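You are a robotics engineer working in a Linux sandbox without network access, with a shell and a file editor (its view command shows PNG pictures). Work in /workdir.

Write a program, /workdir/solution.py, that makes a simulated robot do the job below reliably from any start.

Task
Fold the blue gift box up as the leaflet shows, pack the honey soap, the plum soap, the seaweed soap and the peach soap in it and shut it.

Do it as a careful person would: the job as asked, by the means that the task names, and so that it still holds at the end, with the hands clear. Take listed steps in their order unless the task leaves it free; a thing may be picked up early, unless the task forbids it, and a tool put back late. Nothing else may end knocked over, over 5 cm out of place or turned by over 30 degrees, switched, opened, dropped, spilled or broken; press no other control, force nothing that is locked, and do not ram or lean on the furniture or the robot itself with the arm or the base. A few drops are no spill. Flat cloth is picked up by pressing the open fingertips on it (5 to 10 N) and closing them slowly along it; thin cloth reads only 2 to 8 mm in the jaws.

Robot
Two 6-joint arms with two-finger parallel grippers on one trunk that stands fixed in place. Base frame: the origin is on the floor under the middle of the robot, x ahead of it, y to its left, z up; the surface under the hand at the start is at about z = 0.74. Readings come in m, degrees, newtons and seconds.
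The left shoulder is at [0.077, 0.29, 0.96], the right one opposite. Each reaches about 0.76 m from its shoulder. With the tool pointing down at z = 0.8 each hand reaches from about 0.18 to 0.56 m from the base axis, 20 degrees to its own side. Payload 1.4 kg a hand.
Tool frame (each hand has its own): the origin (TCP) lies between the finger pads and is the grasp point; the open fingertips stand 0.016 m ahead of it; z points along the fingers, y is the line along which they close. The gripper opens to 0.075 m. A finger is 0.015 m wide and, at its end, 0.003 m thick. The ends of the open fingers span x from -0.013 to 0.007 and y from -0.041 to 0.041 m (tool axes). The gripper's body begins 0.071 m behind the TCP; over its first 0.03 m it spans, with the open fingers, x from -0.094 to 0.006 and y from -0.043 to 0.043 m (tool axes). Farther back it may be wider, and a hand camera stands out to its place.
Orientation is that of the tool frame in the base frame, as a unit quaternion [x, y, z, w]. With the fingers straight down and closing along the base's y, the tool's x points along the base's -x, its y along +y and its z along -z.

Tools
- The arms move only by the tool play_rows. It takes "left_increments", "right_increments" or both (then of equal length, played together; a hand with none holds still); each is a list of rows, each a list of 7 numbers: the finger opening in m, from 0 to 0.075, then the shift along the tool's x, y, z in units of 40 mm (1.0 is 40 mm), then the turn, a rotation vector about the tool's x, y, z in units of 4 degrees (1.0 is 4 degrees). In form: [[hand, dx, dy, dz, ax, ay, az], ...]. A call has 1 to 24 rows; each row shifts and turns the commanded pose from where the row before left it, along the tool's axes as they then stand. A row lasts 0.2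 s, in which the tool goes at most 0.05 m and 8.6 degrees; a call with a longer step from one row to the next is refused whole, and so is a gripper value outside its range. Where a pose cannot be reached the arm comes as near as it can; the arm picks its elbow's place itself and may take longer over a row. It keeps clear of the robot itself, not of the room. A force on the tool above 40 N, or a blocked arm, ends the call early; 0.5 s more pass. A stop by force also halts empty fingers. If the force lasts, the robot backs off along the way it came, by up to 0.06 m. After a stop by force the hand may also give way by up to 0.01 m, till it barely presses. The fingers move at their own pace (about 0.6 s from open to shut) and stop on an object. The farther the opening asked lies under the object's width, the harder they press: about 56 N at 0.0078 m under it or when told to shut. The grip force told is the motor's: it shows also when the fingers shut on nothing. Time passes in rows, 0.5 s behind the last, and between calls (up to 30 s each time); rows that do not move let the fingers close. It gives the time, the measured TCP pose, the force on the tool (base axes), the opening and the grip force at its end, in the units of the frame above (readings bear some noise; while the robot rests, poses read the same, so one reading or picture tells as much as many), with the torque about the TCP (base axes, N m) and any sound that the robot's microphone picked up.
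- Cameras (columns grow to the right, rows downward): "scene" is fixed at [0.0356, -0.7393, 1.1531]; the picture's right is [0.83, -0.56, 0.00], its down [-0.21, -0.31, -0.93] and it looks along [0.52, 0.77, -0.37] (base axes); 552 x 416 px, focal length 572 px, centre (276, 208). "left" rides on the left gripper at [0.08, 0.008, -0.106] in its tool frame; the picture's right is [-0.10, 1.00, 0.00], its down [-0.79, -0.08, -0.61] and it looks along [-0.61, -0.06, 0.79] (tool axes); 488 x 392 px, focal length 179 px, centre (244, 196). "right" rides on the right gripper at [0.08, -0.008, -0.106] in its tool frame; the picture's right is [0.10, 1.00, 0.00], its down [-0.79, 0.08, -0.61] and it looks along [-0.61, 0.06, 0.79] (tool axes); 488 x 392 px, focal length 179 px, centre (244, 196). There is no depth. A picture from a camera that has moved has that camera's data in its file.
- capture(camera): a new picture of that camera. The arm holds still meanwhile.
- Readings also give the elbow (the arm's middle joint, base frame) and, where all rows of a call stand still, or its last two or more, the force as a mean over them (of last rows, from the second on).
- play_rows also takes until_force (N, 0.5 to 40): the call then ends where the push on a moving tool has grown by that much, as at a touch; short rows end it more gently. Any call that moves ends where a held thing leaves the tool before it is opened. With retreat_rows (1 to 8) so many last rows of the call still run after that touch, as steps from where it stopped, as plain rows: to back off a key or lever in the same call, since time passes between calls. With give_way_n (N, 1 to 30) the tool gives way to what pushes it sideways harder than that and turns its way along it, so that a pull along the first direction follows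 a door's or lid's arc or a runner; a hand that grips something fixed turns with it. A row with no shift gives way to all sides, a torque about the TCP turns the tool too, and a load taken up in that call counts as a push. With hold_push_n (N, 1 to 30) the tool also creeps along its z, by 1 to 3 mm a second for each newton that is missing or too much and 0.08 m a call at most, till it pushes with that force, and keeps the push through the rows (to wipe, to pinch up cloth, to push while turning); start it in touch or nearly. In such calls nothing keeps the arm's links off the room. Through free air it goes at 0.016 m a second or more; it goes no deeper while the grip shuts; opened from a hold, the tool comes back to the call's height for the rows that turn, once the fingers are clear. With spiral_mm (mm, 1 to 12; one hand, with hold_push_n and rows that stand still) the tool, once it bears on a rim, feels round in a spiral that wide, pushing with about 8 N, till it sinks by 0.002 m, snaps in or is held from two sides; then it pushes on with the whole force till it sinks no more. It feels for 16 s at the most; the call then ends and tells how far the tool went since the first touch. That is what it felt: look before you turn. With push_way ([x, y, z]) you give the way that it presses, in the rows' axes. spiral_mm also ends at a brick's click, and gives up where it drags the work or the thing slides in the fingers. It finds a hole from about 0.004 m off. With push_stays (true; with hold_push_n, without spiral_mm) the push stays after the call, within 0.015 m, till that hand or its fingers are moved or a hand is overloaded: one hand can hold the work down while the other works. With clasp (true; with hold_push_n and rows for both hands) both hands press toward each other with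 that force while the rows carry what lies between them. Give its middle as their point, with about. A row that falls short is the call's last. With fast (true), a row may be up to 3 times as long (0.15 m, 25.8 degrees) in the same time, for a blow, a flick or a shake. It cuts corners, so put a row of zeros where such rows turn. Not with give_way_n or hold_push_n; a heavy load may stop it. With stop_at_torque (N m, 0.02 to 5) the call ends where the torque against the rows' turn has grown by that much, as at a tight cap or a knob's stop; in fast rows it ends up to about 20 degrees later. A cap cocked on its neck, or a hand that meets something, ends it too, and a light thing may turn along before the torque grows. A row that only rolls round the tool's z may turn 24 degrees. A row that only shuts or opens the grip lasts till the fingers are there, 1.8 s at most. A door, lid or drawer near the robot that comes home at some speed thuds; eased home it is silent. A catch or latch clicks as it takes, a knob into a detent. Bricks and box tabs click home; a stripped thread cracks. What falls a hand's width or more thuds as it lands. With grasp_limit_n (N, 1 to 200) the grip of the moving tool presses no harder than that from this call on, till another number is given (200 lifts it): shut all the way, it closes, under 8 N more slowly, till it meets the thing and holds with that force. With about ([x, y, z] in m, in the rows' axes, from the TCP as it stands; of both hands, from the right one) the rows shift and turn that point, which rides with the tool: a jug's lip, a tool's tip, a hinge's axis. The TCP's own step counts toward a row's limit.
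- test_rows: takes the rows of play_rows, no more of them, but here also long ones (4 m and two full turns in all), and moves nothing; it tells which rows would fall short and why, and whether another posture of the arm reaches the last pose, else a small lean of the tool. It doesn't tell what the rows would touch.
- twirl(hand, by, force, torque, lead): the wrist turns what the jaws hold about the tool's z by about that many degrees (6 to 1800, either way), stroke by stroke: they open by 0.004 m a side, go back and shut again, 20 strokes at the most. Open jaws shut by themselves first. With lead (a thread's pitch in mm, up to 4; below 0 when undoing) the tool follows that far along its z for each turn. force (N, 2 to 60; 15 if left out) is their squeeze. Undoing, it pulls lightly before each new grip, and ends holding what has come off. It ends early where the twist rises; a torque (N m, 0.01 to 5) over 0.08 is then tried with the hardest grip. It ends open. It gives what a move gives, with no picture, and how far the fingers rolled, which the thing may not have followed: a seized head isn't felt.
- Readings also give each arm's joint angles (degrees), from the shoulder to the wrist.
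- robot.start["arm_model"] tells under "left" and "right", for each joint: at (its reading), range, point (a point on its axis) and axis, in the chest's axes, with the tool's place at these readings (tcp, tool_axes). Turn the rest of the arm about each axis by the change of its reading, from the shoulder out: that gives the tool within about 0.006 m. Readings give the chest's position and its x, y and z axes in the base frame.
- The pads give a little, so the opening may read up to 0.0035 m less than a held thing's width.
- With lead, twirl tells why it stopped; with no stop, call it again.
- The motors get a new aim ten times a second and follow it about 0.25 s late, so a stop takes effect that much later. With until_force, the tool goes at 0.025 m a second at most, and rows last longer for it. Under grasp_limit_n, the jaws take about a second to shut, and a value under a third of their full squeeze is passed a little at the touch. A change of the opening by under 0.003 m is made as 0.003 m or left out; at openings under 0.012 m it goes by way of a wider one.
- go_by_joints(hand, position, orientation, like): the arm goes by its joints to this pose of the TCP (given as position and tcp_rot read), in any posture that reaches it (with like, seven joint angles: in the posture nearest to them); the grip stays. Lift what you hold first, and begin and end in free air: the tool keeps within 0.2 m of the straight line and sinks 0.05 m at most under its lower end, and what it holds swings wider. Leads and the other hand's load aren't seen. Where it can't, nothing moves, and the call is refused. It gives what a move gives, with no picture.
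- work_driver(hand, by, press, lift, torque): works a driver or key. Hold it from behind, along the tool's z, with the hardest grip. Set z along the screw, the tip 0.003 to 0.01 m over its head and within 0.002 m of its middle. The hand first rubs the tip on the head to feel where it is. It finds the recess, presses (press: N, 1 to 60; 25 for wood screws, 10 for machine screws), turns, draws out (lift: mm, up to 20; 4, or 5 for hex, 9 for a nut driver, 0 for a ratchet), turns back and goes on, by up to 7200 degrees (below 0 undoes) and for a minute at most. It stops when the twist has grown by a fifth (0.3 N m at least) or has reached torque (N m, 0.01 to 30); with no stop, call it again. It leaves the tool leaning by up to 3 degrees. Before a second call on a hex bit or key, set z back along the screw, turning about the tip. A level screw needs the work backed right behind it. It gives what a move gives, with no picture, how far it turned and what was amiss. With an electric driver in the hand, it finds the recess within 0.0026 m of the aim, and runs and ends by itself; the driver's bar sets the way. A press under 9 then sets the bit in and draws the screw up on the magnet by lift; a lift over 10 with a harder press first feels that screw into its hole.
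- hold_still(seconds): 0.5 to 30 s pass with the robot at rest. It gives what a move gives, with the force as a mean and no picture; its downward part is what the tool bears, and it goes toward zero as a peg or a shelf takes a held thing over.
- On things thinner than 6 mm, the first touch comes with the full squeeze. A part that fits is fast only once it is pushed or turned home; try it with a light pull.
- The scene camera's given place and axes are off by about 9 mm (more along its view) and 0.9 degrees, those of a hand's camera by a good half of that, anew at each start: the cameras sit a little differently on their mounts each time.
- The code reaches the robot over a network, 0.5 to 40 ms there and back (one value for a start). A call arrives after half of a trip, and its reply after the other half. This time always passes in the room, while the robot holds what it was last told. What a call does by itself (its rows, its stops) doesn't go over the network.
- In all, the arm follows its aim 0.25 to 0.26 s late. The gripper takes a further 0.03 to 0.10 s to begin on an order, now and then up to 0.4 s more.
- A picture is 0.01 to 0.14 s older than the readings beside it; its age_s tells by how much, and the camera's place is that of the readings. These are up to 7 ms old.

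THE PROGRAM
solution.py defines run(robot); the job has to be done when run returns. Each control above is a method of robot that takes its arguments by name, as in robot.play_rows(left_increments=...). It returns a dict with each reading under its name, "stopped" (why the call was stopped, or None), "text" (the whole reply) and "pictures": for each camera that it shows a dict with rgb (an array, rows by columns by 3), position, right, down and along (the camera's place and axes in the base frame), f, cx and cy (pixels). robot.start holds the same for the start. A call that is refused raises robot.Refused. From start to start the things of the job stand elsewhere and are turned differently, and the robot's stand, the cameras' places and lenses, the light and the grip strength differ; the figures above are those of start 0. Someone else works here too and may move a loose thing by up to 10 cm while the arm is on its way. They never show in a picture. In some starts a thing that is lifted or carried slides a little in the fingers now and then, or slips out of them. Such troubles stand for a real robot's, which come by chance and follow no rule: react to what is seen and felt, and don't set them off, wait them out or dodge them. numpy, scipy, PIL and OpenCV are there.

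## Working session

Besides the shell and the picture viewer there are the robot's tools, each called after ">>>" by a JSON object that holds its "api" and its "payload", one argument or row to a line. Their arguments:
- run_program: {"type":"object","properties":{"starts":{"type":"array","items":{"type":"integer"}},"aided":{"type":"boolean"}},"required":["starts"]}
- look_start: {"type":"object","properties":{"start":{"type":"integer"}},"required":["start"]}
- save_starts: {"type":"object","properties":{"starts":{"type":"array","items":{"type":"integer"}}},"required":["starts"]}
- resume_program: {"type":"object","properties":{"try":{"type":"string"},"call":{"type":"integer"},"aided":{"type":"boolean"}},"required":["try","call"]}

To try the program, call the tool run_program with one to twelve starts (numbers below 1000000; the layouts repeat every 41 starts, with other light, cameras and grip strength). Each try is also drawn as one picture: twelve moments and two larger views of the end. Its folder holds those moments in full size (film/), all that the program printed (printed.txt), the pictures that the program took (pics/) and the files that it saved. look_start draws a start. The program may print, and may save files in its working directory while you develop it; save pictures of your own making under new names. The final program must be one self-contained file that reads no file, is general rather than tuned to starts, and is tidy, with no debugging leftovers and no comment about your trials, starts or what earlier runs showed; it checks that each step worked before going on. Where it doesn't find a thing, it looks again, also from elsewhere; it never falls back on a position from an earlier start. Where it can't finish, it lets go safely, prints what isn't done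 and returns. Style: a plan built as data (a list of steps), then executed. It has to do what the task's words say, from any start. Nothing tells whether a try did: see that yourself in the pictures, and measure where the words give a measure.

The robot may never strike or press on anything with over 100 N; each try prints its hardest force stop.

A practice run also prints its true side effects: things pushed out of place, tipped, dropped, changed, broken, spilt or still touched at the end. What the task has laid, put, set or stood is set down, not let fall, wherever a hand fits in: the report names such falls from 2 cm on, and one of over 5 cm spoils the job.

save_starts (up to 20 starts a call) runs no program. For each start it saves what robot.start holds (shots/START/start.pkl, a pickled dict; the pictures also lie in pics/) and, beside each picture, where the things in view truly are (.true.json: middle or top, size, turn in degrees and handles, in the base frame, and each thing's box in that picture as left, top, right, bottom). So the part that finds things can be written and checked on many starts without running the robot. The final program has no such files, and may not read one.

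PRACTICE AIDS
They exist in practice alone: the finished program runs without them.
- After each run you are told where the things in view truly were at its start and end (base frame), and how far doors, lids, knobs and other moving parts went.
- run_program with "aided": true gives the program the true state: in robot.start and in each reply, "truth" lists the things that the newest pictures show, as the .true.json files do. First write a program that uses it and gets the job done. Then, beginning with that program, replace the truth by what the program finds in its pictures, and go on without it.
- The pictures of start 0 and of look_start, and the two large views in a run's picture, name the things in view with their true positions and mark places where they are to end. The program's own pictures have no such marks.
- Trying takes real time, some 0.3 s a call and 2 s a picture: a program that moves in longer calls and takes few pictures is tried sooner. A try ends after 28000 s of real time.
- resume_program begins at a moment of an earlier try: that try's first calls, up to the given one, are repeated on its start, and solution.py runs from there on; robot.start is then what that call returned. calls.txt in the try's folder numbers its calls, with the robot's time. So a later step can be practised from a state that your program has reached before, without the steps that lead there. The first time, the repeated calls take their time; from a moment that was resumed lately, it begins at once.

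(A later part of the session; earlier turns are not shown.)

View /workdir/v/a.png

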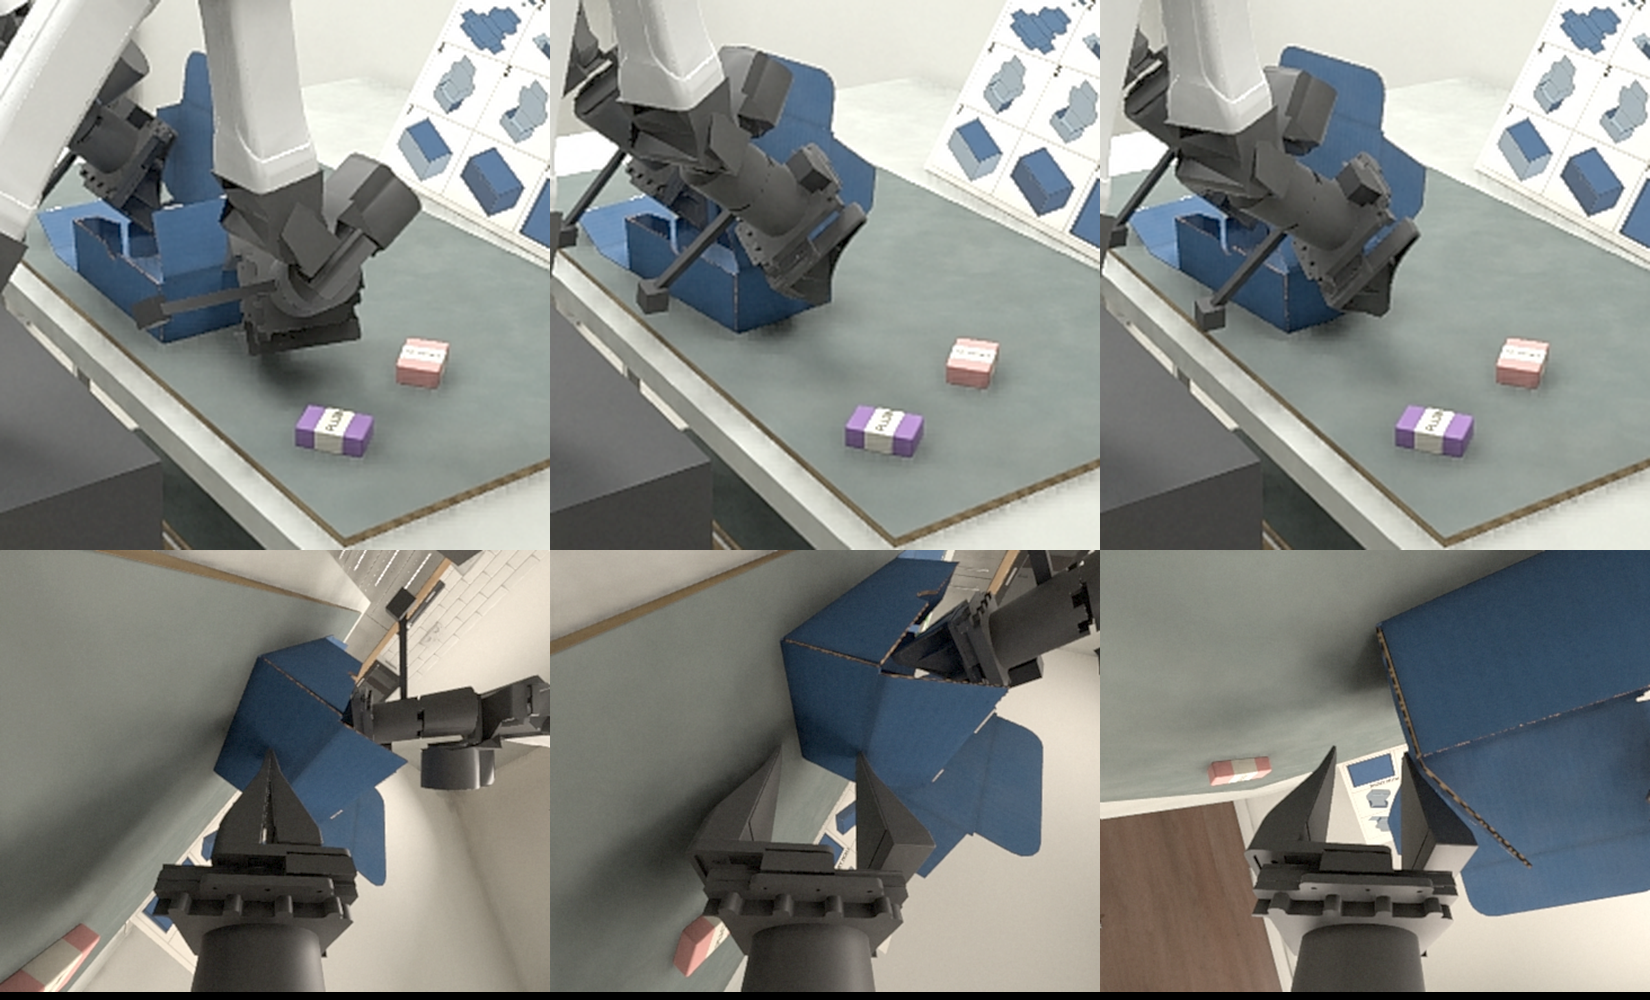

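```bash
cd /workdir; ls; ls dev; wc dev/*.py
```

```text
dev
pics
runs
shots
solution.py
start0
tr.py
v
coll.pkl
core.py
des.py
devtail.py
dry.py
e1.py
fitcoll.py
kin.py
lib0.py
lib1.py
log
mk.py
model.py
opt.py
rect.py
rect2.py
sheet.py
spheres.npy
steps.py
x_pry.py
x_t.py
  213  1071  8630 dev/core.py
    9    24   441 dev/des.py
   54   455  3683 dev/devtail.py
   74   729  4752 dev/dry.py
   29   374  2290 dev/e1.py
   57   196  3616 dev/fitcoll.py
   34   145  1992 dev/kin.py
   68   511  3792 dev/lib0.py
  121  1202  8446 dev/lib1.py
   11    96   793 dev/mk.py
   48   329  2417 dev/model.py
   37   389  2371 dev/opt.py
   20    56  1255 dev/rect.py
    5    11   206 dev/rect2.py
   25    84  1142 dev/sheet.py
  363  2438 17965 dev/steps.py
   25   338  2082 dev/x_pry.py
   12    89   801 dev/x_t.py
 1205  8537 66674 total
```

```bash
cd /workdir; cat dev/core.py dev/model.py
```

```text
import math

import cv2
import numpy as np
from scipy.optimize import least_squares
from scipy.spatial.transform import Rotation


def vec(*a):
    return np.array(a, float)


def rot(axis, deg):
    x, y, z = np.asarray(axis, float) / np.linalg.norm(axis)
    k = np.array([[0, -z, y], [z, 0, -x], [-y, x, 0]])
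    return np.eye(3) + sin(deg) * k + (1 - cos(deg)) * k @ k


def sin(deg):
    return math.sin(math.radians(deg))


def cos(deg):
    return math.cos(math.radians(deg))


def rx(deg):
    return rot((1, 0, 0), deg)


def ry(deg):
    return rot((0, 1, 0), deg)


def rz(deg):
    return rot((0, 0, 1), deg)


def rotvec(R):
    return Rotation.from_matrix(R).as_rotvec()


def turned(v):
    return Rotation.from_rotvec(v).as_matrix()


def wrap(deg):
    return (deg + 180) % 360 - 180


BOARD = 0.749
HANDS = ('left', 'right')
SIDE = {'left': 1, 'right': -1}
OTHER = {'left': 'right', 'right': 'left'}
DOWN = np.diag([-1.0, 1.0, -1.0])
TIP = vec(0.002, 0, 0.016)
JOINTS = [0, 1, 3, 4, 5, 6]
JOINT_STIFFNESS = vec(80, 80, 80, 11, 10, 10)


class Trouble(Exception):
    """A move or a step did not go as planned."""


class Arm:
    """Kinematics of one arm."""

    def __init__(self, model, chest, chest_axes):
        self.at = np.array(model['at'])[JOINTS]
        self.range = np.array(model['range'])[JOINTS]
        self.point = np.array(model['point'])[JOINTS] @ chest_axes + chest
        self.axis = np.array(model['axis'])[JOINTS] @ chest_axes
        self.axis /= np.linalg.norm(self.axis, axis=1)[:, None]
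        self.tcp = np.array(model['tcp']) @ chest_axes + chest
        self.axes = Rotation.from_matrix((np.array(model['tool_axes']) @ chest_axes).T).as_matrix()

    def forward(self, q):
        R, t, points, axes = np.eye(3), np.zeros(3), [], []
        for point, axis, angle in zip(self.point, self.axis, q - self.at):
            points.append(R @ point + t)
            axes.append(R @ axis)
            turn = rot(axis, angle)
            t = t + R @ (point - turn @ point)
            R = R @ turn
        return R @ self.tcp + t, R @ self.axes, np.array(points), np.array(axes)

    def inverse(self, p, R, q):
        for _ in range(60):
            at, axes_at, points, axes = self.forward(q)
            error = np.r_[p - at, 0.2 * rotvec(R @ axes_at.T)]
            if np.linalg.norm(error) < 5e-5:
                break
            J = np.r_[np.cross(axes, at - points).T, 0.2 * axes.T]
            step = np.degrees(np.linalg.solve(J.T @ J + 1e-4 * np.eye(6), J.T @ error))
            q = np.clip(q + step * min(1, 15 / abs(step).max()), self.range[:, 0], self.range[:, 1])
        return q, np.linalg.norm(error)


class Way:
    """A waypoint: the tool's point `at` goes to p, turned as R, with that opening, pushing with `push`."""

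    def __init__(self, p, R, grip=0.0, at=TIP, push=(0, 0, 0)):
        self.p, self.R, self.grip = np.array(p, float), R, grip
        self.at, self.push = np.array(at, float), np.array(push, float)

    def but(self, shift=(0, 0, 0), **changes):
        return Way(**{**vars(self), 'p': self.p + shift, **changes})

    def toward(self, end, part):
        p = self.p + self.R @ (end.at - self.at)
        return Way(p + part * (end.p - p), self.R @ turned(part * rotvec(self.R.T @ end.R)),
                   end.grip, end.at, self.push + part * (end.push - self.push))

    def gentle(self, end, part):
        """How much of the way one row may cover, so that the fingers come down slowly on the box and the board."""
        start, here, last = (self.toward(end, f).height() for f in (0, part, 1))
        return np.interp(here, (0.02, 0.04, 0.085, 0.13), (0.005, 0.011, 0.012, 0.04)) / max(start - last, 1e-6)

    def height(self):
        tips = [TIP + (0, side * self.grip / 2, 0) - self.at for side in (-1, 1)]
        return min((self.p + self.R @ tip)[2] for tip in tips) - BOARD


class Rig:
    """Moves both hands through waypoints and keeps track of what they were told."""

    def __init__(self, robot):
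        self.robot, self.last = robot, robot.start
        chest, axes = np.array(self.last['chest position']), np.array(self.last['chest axes'])
        self.arm = {h: Arm(self.last['arm_model'][h], chest, axes) for h in HANDS}
        self.told, self.way, self.q = {}, {}, {}
        for hand in HANDS:
            self.sync(hand, min(0.075, self.opening(hand)))

    def pose(self, hand):
        return np.array(self.last[hand + '_position']), Rotation.from_quat(self.last[hand + '_tcp_rot']).as_matrix()

    def joints(self, hand):
        return np.array(self.last[hand + '_joint angles'])[JOINTS]

    def opening(self, hand):
        return self.last[hand + '_grip_width']

    def point(self, hand):
        p, R = self.pose(hand)
        return p + R @ self.way[hand].at

    def sync(self, hand, grip):
        p, R = self.told[hand] = self.pose(hand)
        self.q[hand] = self.joints(hand)
        self.way[hand] = Way(p + R @ TIP, R, grip)

    def aim(self, hand, way):
        """The pose to ask for, so that the soft joints push as the waypoint says."""
        arm, p = self.arm[hand], way.p - way.R @ way.at
        q, error = arm.inverse(p, way.R, self.q[hand])
        if error > 1e-3:
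            raise Trouble('the %s hand cannot reach %s' % (hand, way.p.round(3)))
        self.q[hand] = q
        if not way.push.any():
            return p, way.R
        a, A, points, axes = arm.forward(q)
        b, B = arm.forward(q + np.degrees(np.cross(axes, way.p - points) @ way.push / JOINT_STIFFNESS))[:2]
        return p + b - a, B @ A.T @ way.R

    def push(self, hand):
        """The force of the tool, from how far its joints trail their aim."""
        arm, q = self.arm[hand], self.joints(hand)
        a, A, points, axes = arm.forward(q)
        (p, R), (told_p, told_R) = self.pose(hand), self.told[hand]
        lag = np.radians(arm.inverse(a + told_p - p, told_R @ R.T @ A, q)[0] - q)
        weight = vec(1, 1, 1, 4, 4, 4)
        levers = np.cross(axes, a + A @ self.way[hand].at - points)
        return np.linalg.lstsq(levers * weight[:, None], weight * JOINT_STIFFNESS * lag, rcond=None)[0]

    def torque(self, hand):
        """The torque on the tool about its working point."""
        lever = self.pose(hand)[0] - self.point(hand)
        return np.array(self.last[hand + '_ft_torque']) + np.cross(lever, self.last[hand + '_ft_force'])

    def move(self, ways, step=0.03, turn=8, newton=3.0, **options):
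        """Plays lists of waypoints, by hand, side by side. step, turn and newton limit the change per row."""
        ways = {h: w if isinstance(w, list) else [w] for h, w in ways.items()}
        told, now, rows = dict(self.told), dict(self.way), {h: [] for h in ways}
        for k in range(max(map(len, ways.values()))):
            ends = {h: w[min(k, len(w) - 1)] for h, w in ways.items()}
            count = 1
            for h, end in ends.items():
                start = now[h].toward(end, 0)
                count = max(count, np.linalg.norm(end.p - start.p) / step, np.linalg.norm(end.push - start.push) / newton,
                            np.degrees(np.linalg.norm(rotvec(start.R.T @ end.R))) / turn)
            count, done = math.ceil(count - 1e-6), 0.0
            while done < 1 - 1e-6:
                done = min(1.0, done + min(1 / count, *(now[h].gentle(end, done) for h, end in ends.items())))
                aims = {h: self.aim(h, now[h].toward(end, done)) for h, end in ends.items()}
                parts = math.ceil(max(max(np.linalg.norm(p - told[h][0]) / 0.048, 1,
                                          np.degrees(np.linalg.norm(rotvec(told[h][1].T @ R))) / 8.4)
                                      for h, (p, R) in aims.items()))
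                for h, (p, R) in aims.items():
                    shift, spin, axes = (p - told[h][0]) / parts, rotvec(told[h][1].T @ R) / parts, told[h][1]
                    for _ in range(parts):
                        rows[h].append([float(ends[h].grip), *(axes.T @ shift / 0.04), *(np.degrees(spin) / 4)])
                        axes = axes @ turned(spin)
                    told[h] = p, R
            now.update(ends)
        self.told, self.way = told, now
        for i in range(0, len(next(iter(rows.values()))), 24):
            self.last = self.robot.play_rows(**{h + '_increments': r[i:i + 24] for h, r in rows.items()}, **options)
            if self.last['stopped'] or 'out of reach' in self.last['text']:
                for h in ways:
                    self.sync(h, now[h].grip)
                raise Trouble('a move ended early: %s' % (self.last['stopped'] or 'out of reach'))


# The box. Its frame: origin under the middle of the base, x toward the lid, y along the creases of the long walls.
CARD = 0.002
DEPTH, WIDTH, WALL = 0.056, 0.096, 0.06
MIRROR = np.diag([1.0, -1.0, 1.0])
EAR = [(0.057, 0.0935), (0.057, 0.142), (0.062, 0.147), (0.098, 0.147), (0.114, 0.116), (0.115, 0.0935)]


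def both_sides(half):
    return half + [(x, -y) for x, y in reversed(half)]


def make_panels():
    """name: (parent, a point of its crease, the way from the crease into the panel, outline), all as the blank lies flat."""
    panels = {
        'base': (None, (0, 0), (1, 0), both_sides([(-0.056, 0.096), (0.056, 0.096)])),
        'front': ('base', (-0.056, 0), (-1, 0), both_sides([(-0.1156, 0.0935), (-0.056, 0.0935)])),
        'back': ('base', (0.056, 0), (1, 0), both_sides([(0.056, 0.0935), (0.116, 0.0935)])),
        'lid': ('back', (0.116, 0), (1, 0), both_sides([(0.116, 0.0878), (0.2257, 0.0878)])),
        'tuck': ('lid', (0.2257, 0), (1, 0), both_sides([(0.2257, 0.086), (0.26, 0.086), (0.273, 0.08), (0.279, 0.066)])),
    }
    for side, s in SIDE.items():
        for name, parent, y, outline in (
                ('outer', 'base', 0.096, [(-0.056, 0.096), (-0.056, 0.156), (0.056, 0.156), (0.056, 0.096)]),
                ('top', side + ' outer', 0.156, [(-0.056, 0.156), (-0.056, 0.1606), (0.056, 0.1606), (0.056, 0.156)]),
                ('inner', side + ' top', 0.1606, [(-0.053, 0.1606), (-0.053, 0.2195), (0.053, 0.2195), (0.053, 0.1606)]),
                ('front ear', 'front', 0.0935, [(-x, y) for x, y in EAR]),
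                ('back ear', 'back', 0.0935, EAR),
                ('wing', 'lid', 0.0878, [(0.118, 0.0878), (0.133, 0.112), (0.152, 0.128), (0.176, 0.136), (0.202, 0.136), (0.223, 0.0878)])):
            panels[side + ' ' + name] = (parent, (0, s * y), (0, s), [(a, s * b) for a, b in outline])
    return panels


PANELS = make_panels()


def panel_frames(folds):
    """Where each panel stands in the box's frame, as (R, t), with the creases folded by these angles."""
    frames = {}
    for name, (parent, crease, outward, _) in PANELS.items():
        if parent is None:
            frames[name] = np.eye(3), np.zeros(3)
            continue
        R, t = frames[parent]
        point, turn = vec(*crease, CARD / 2), rot((outward[1], -outward[0], 0), folds.get(name, 0))
        frames[name] = R @ turn, t + R @ (point - turn @ point)
    return frames
```

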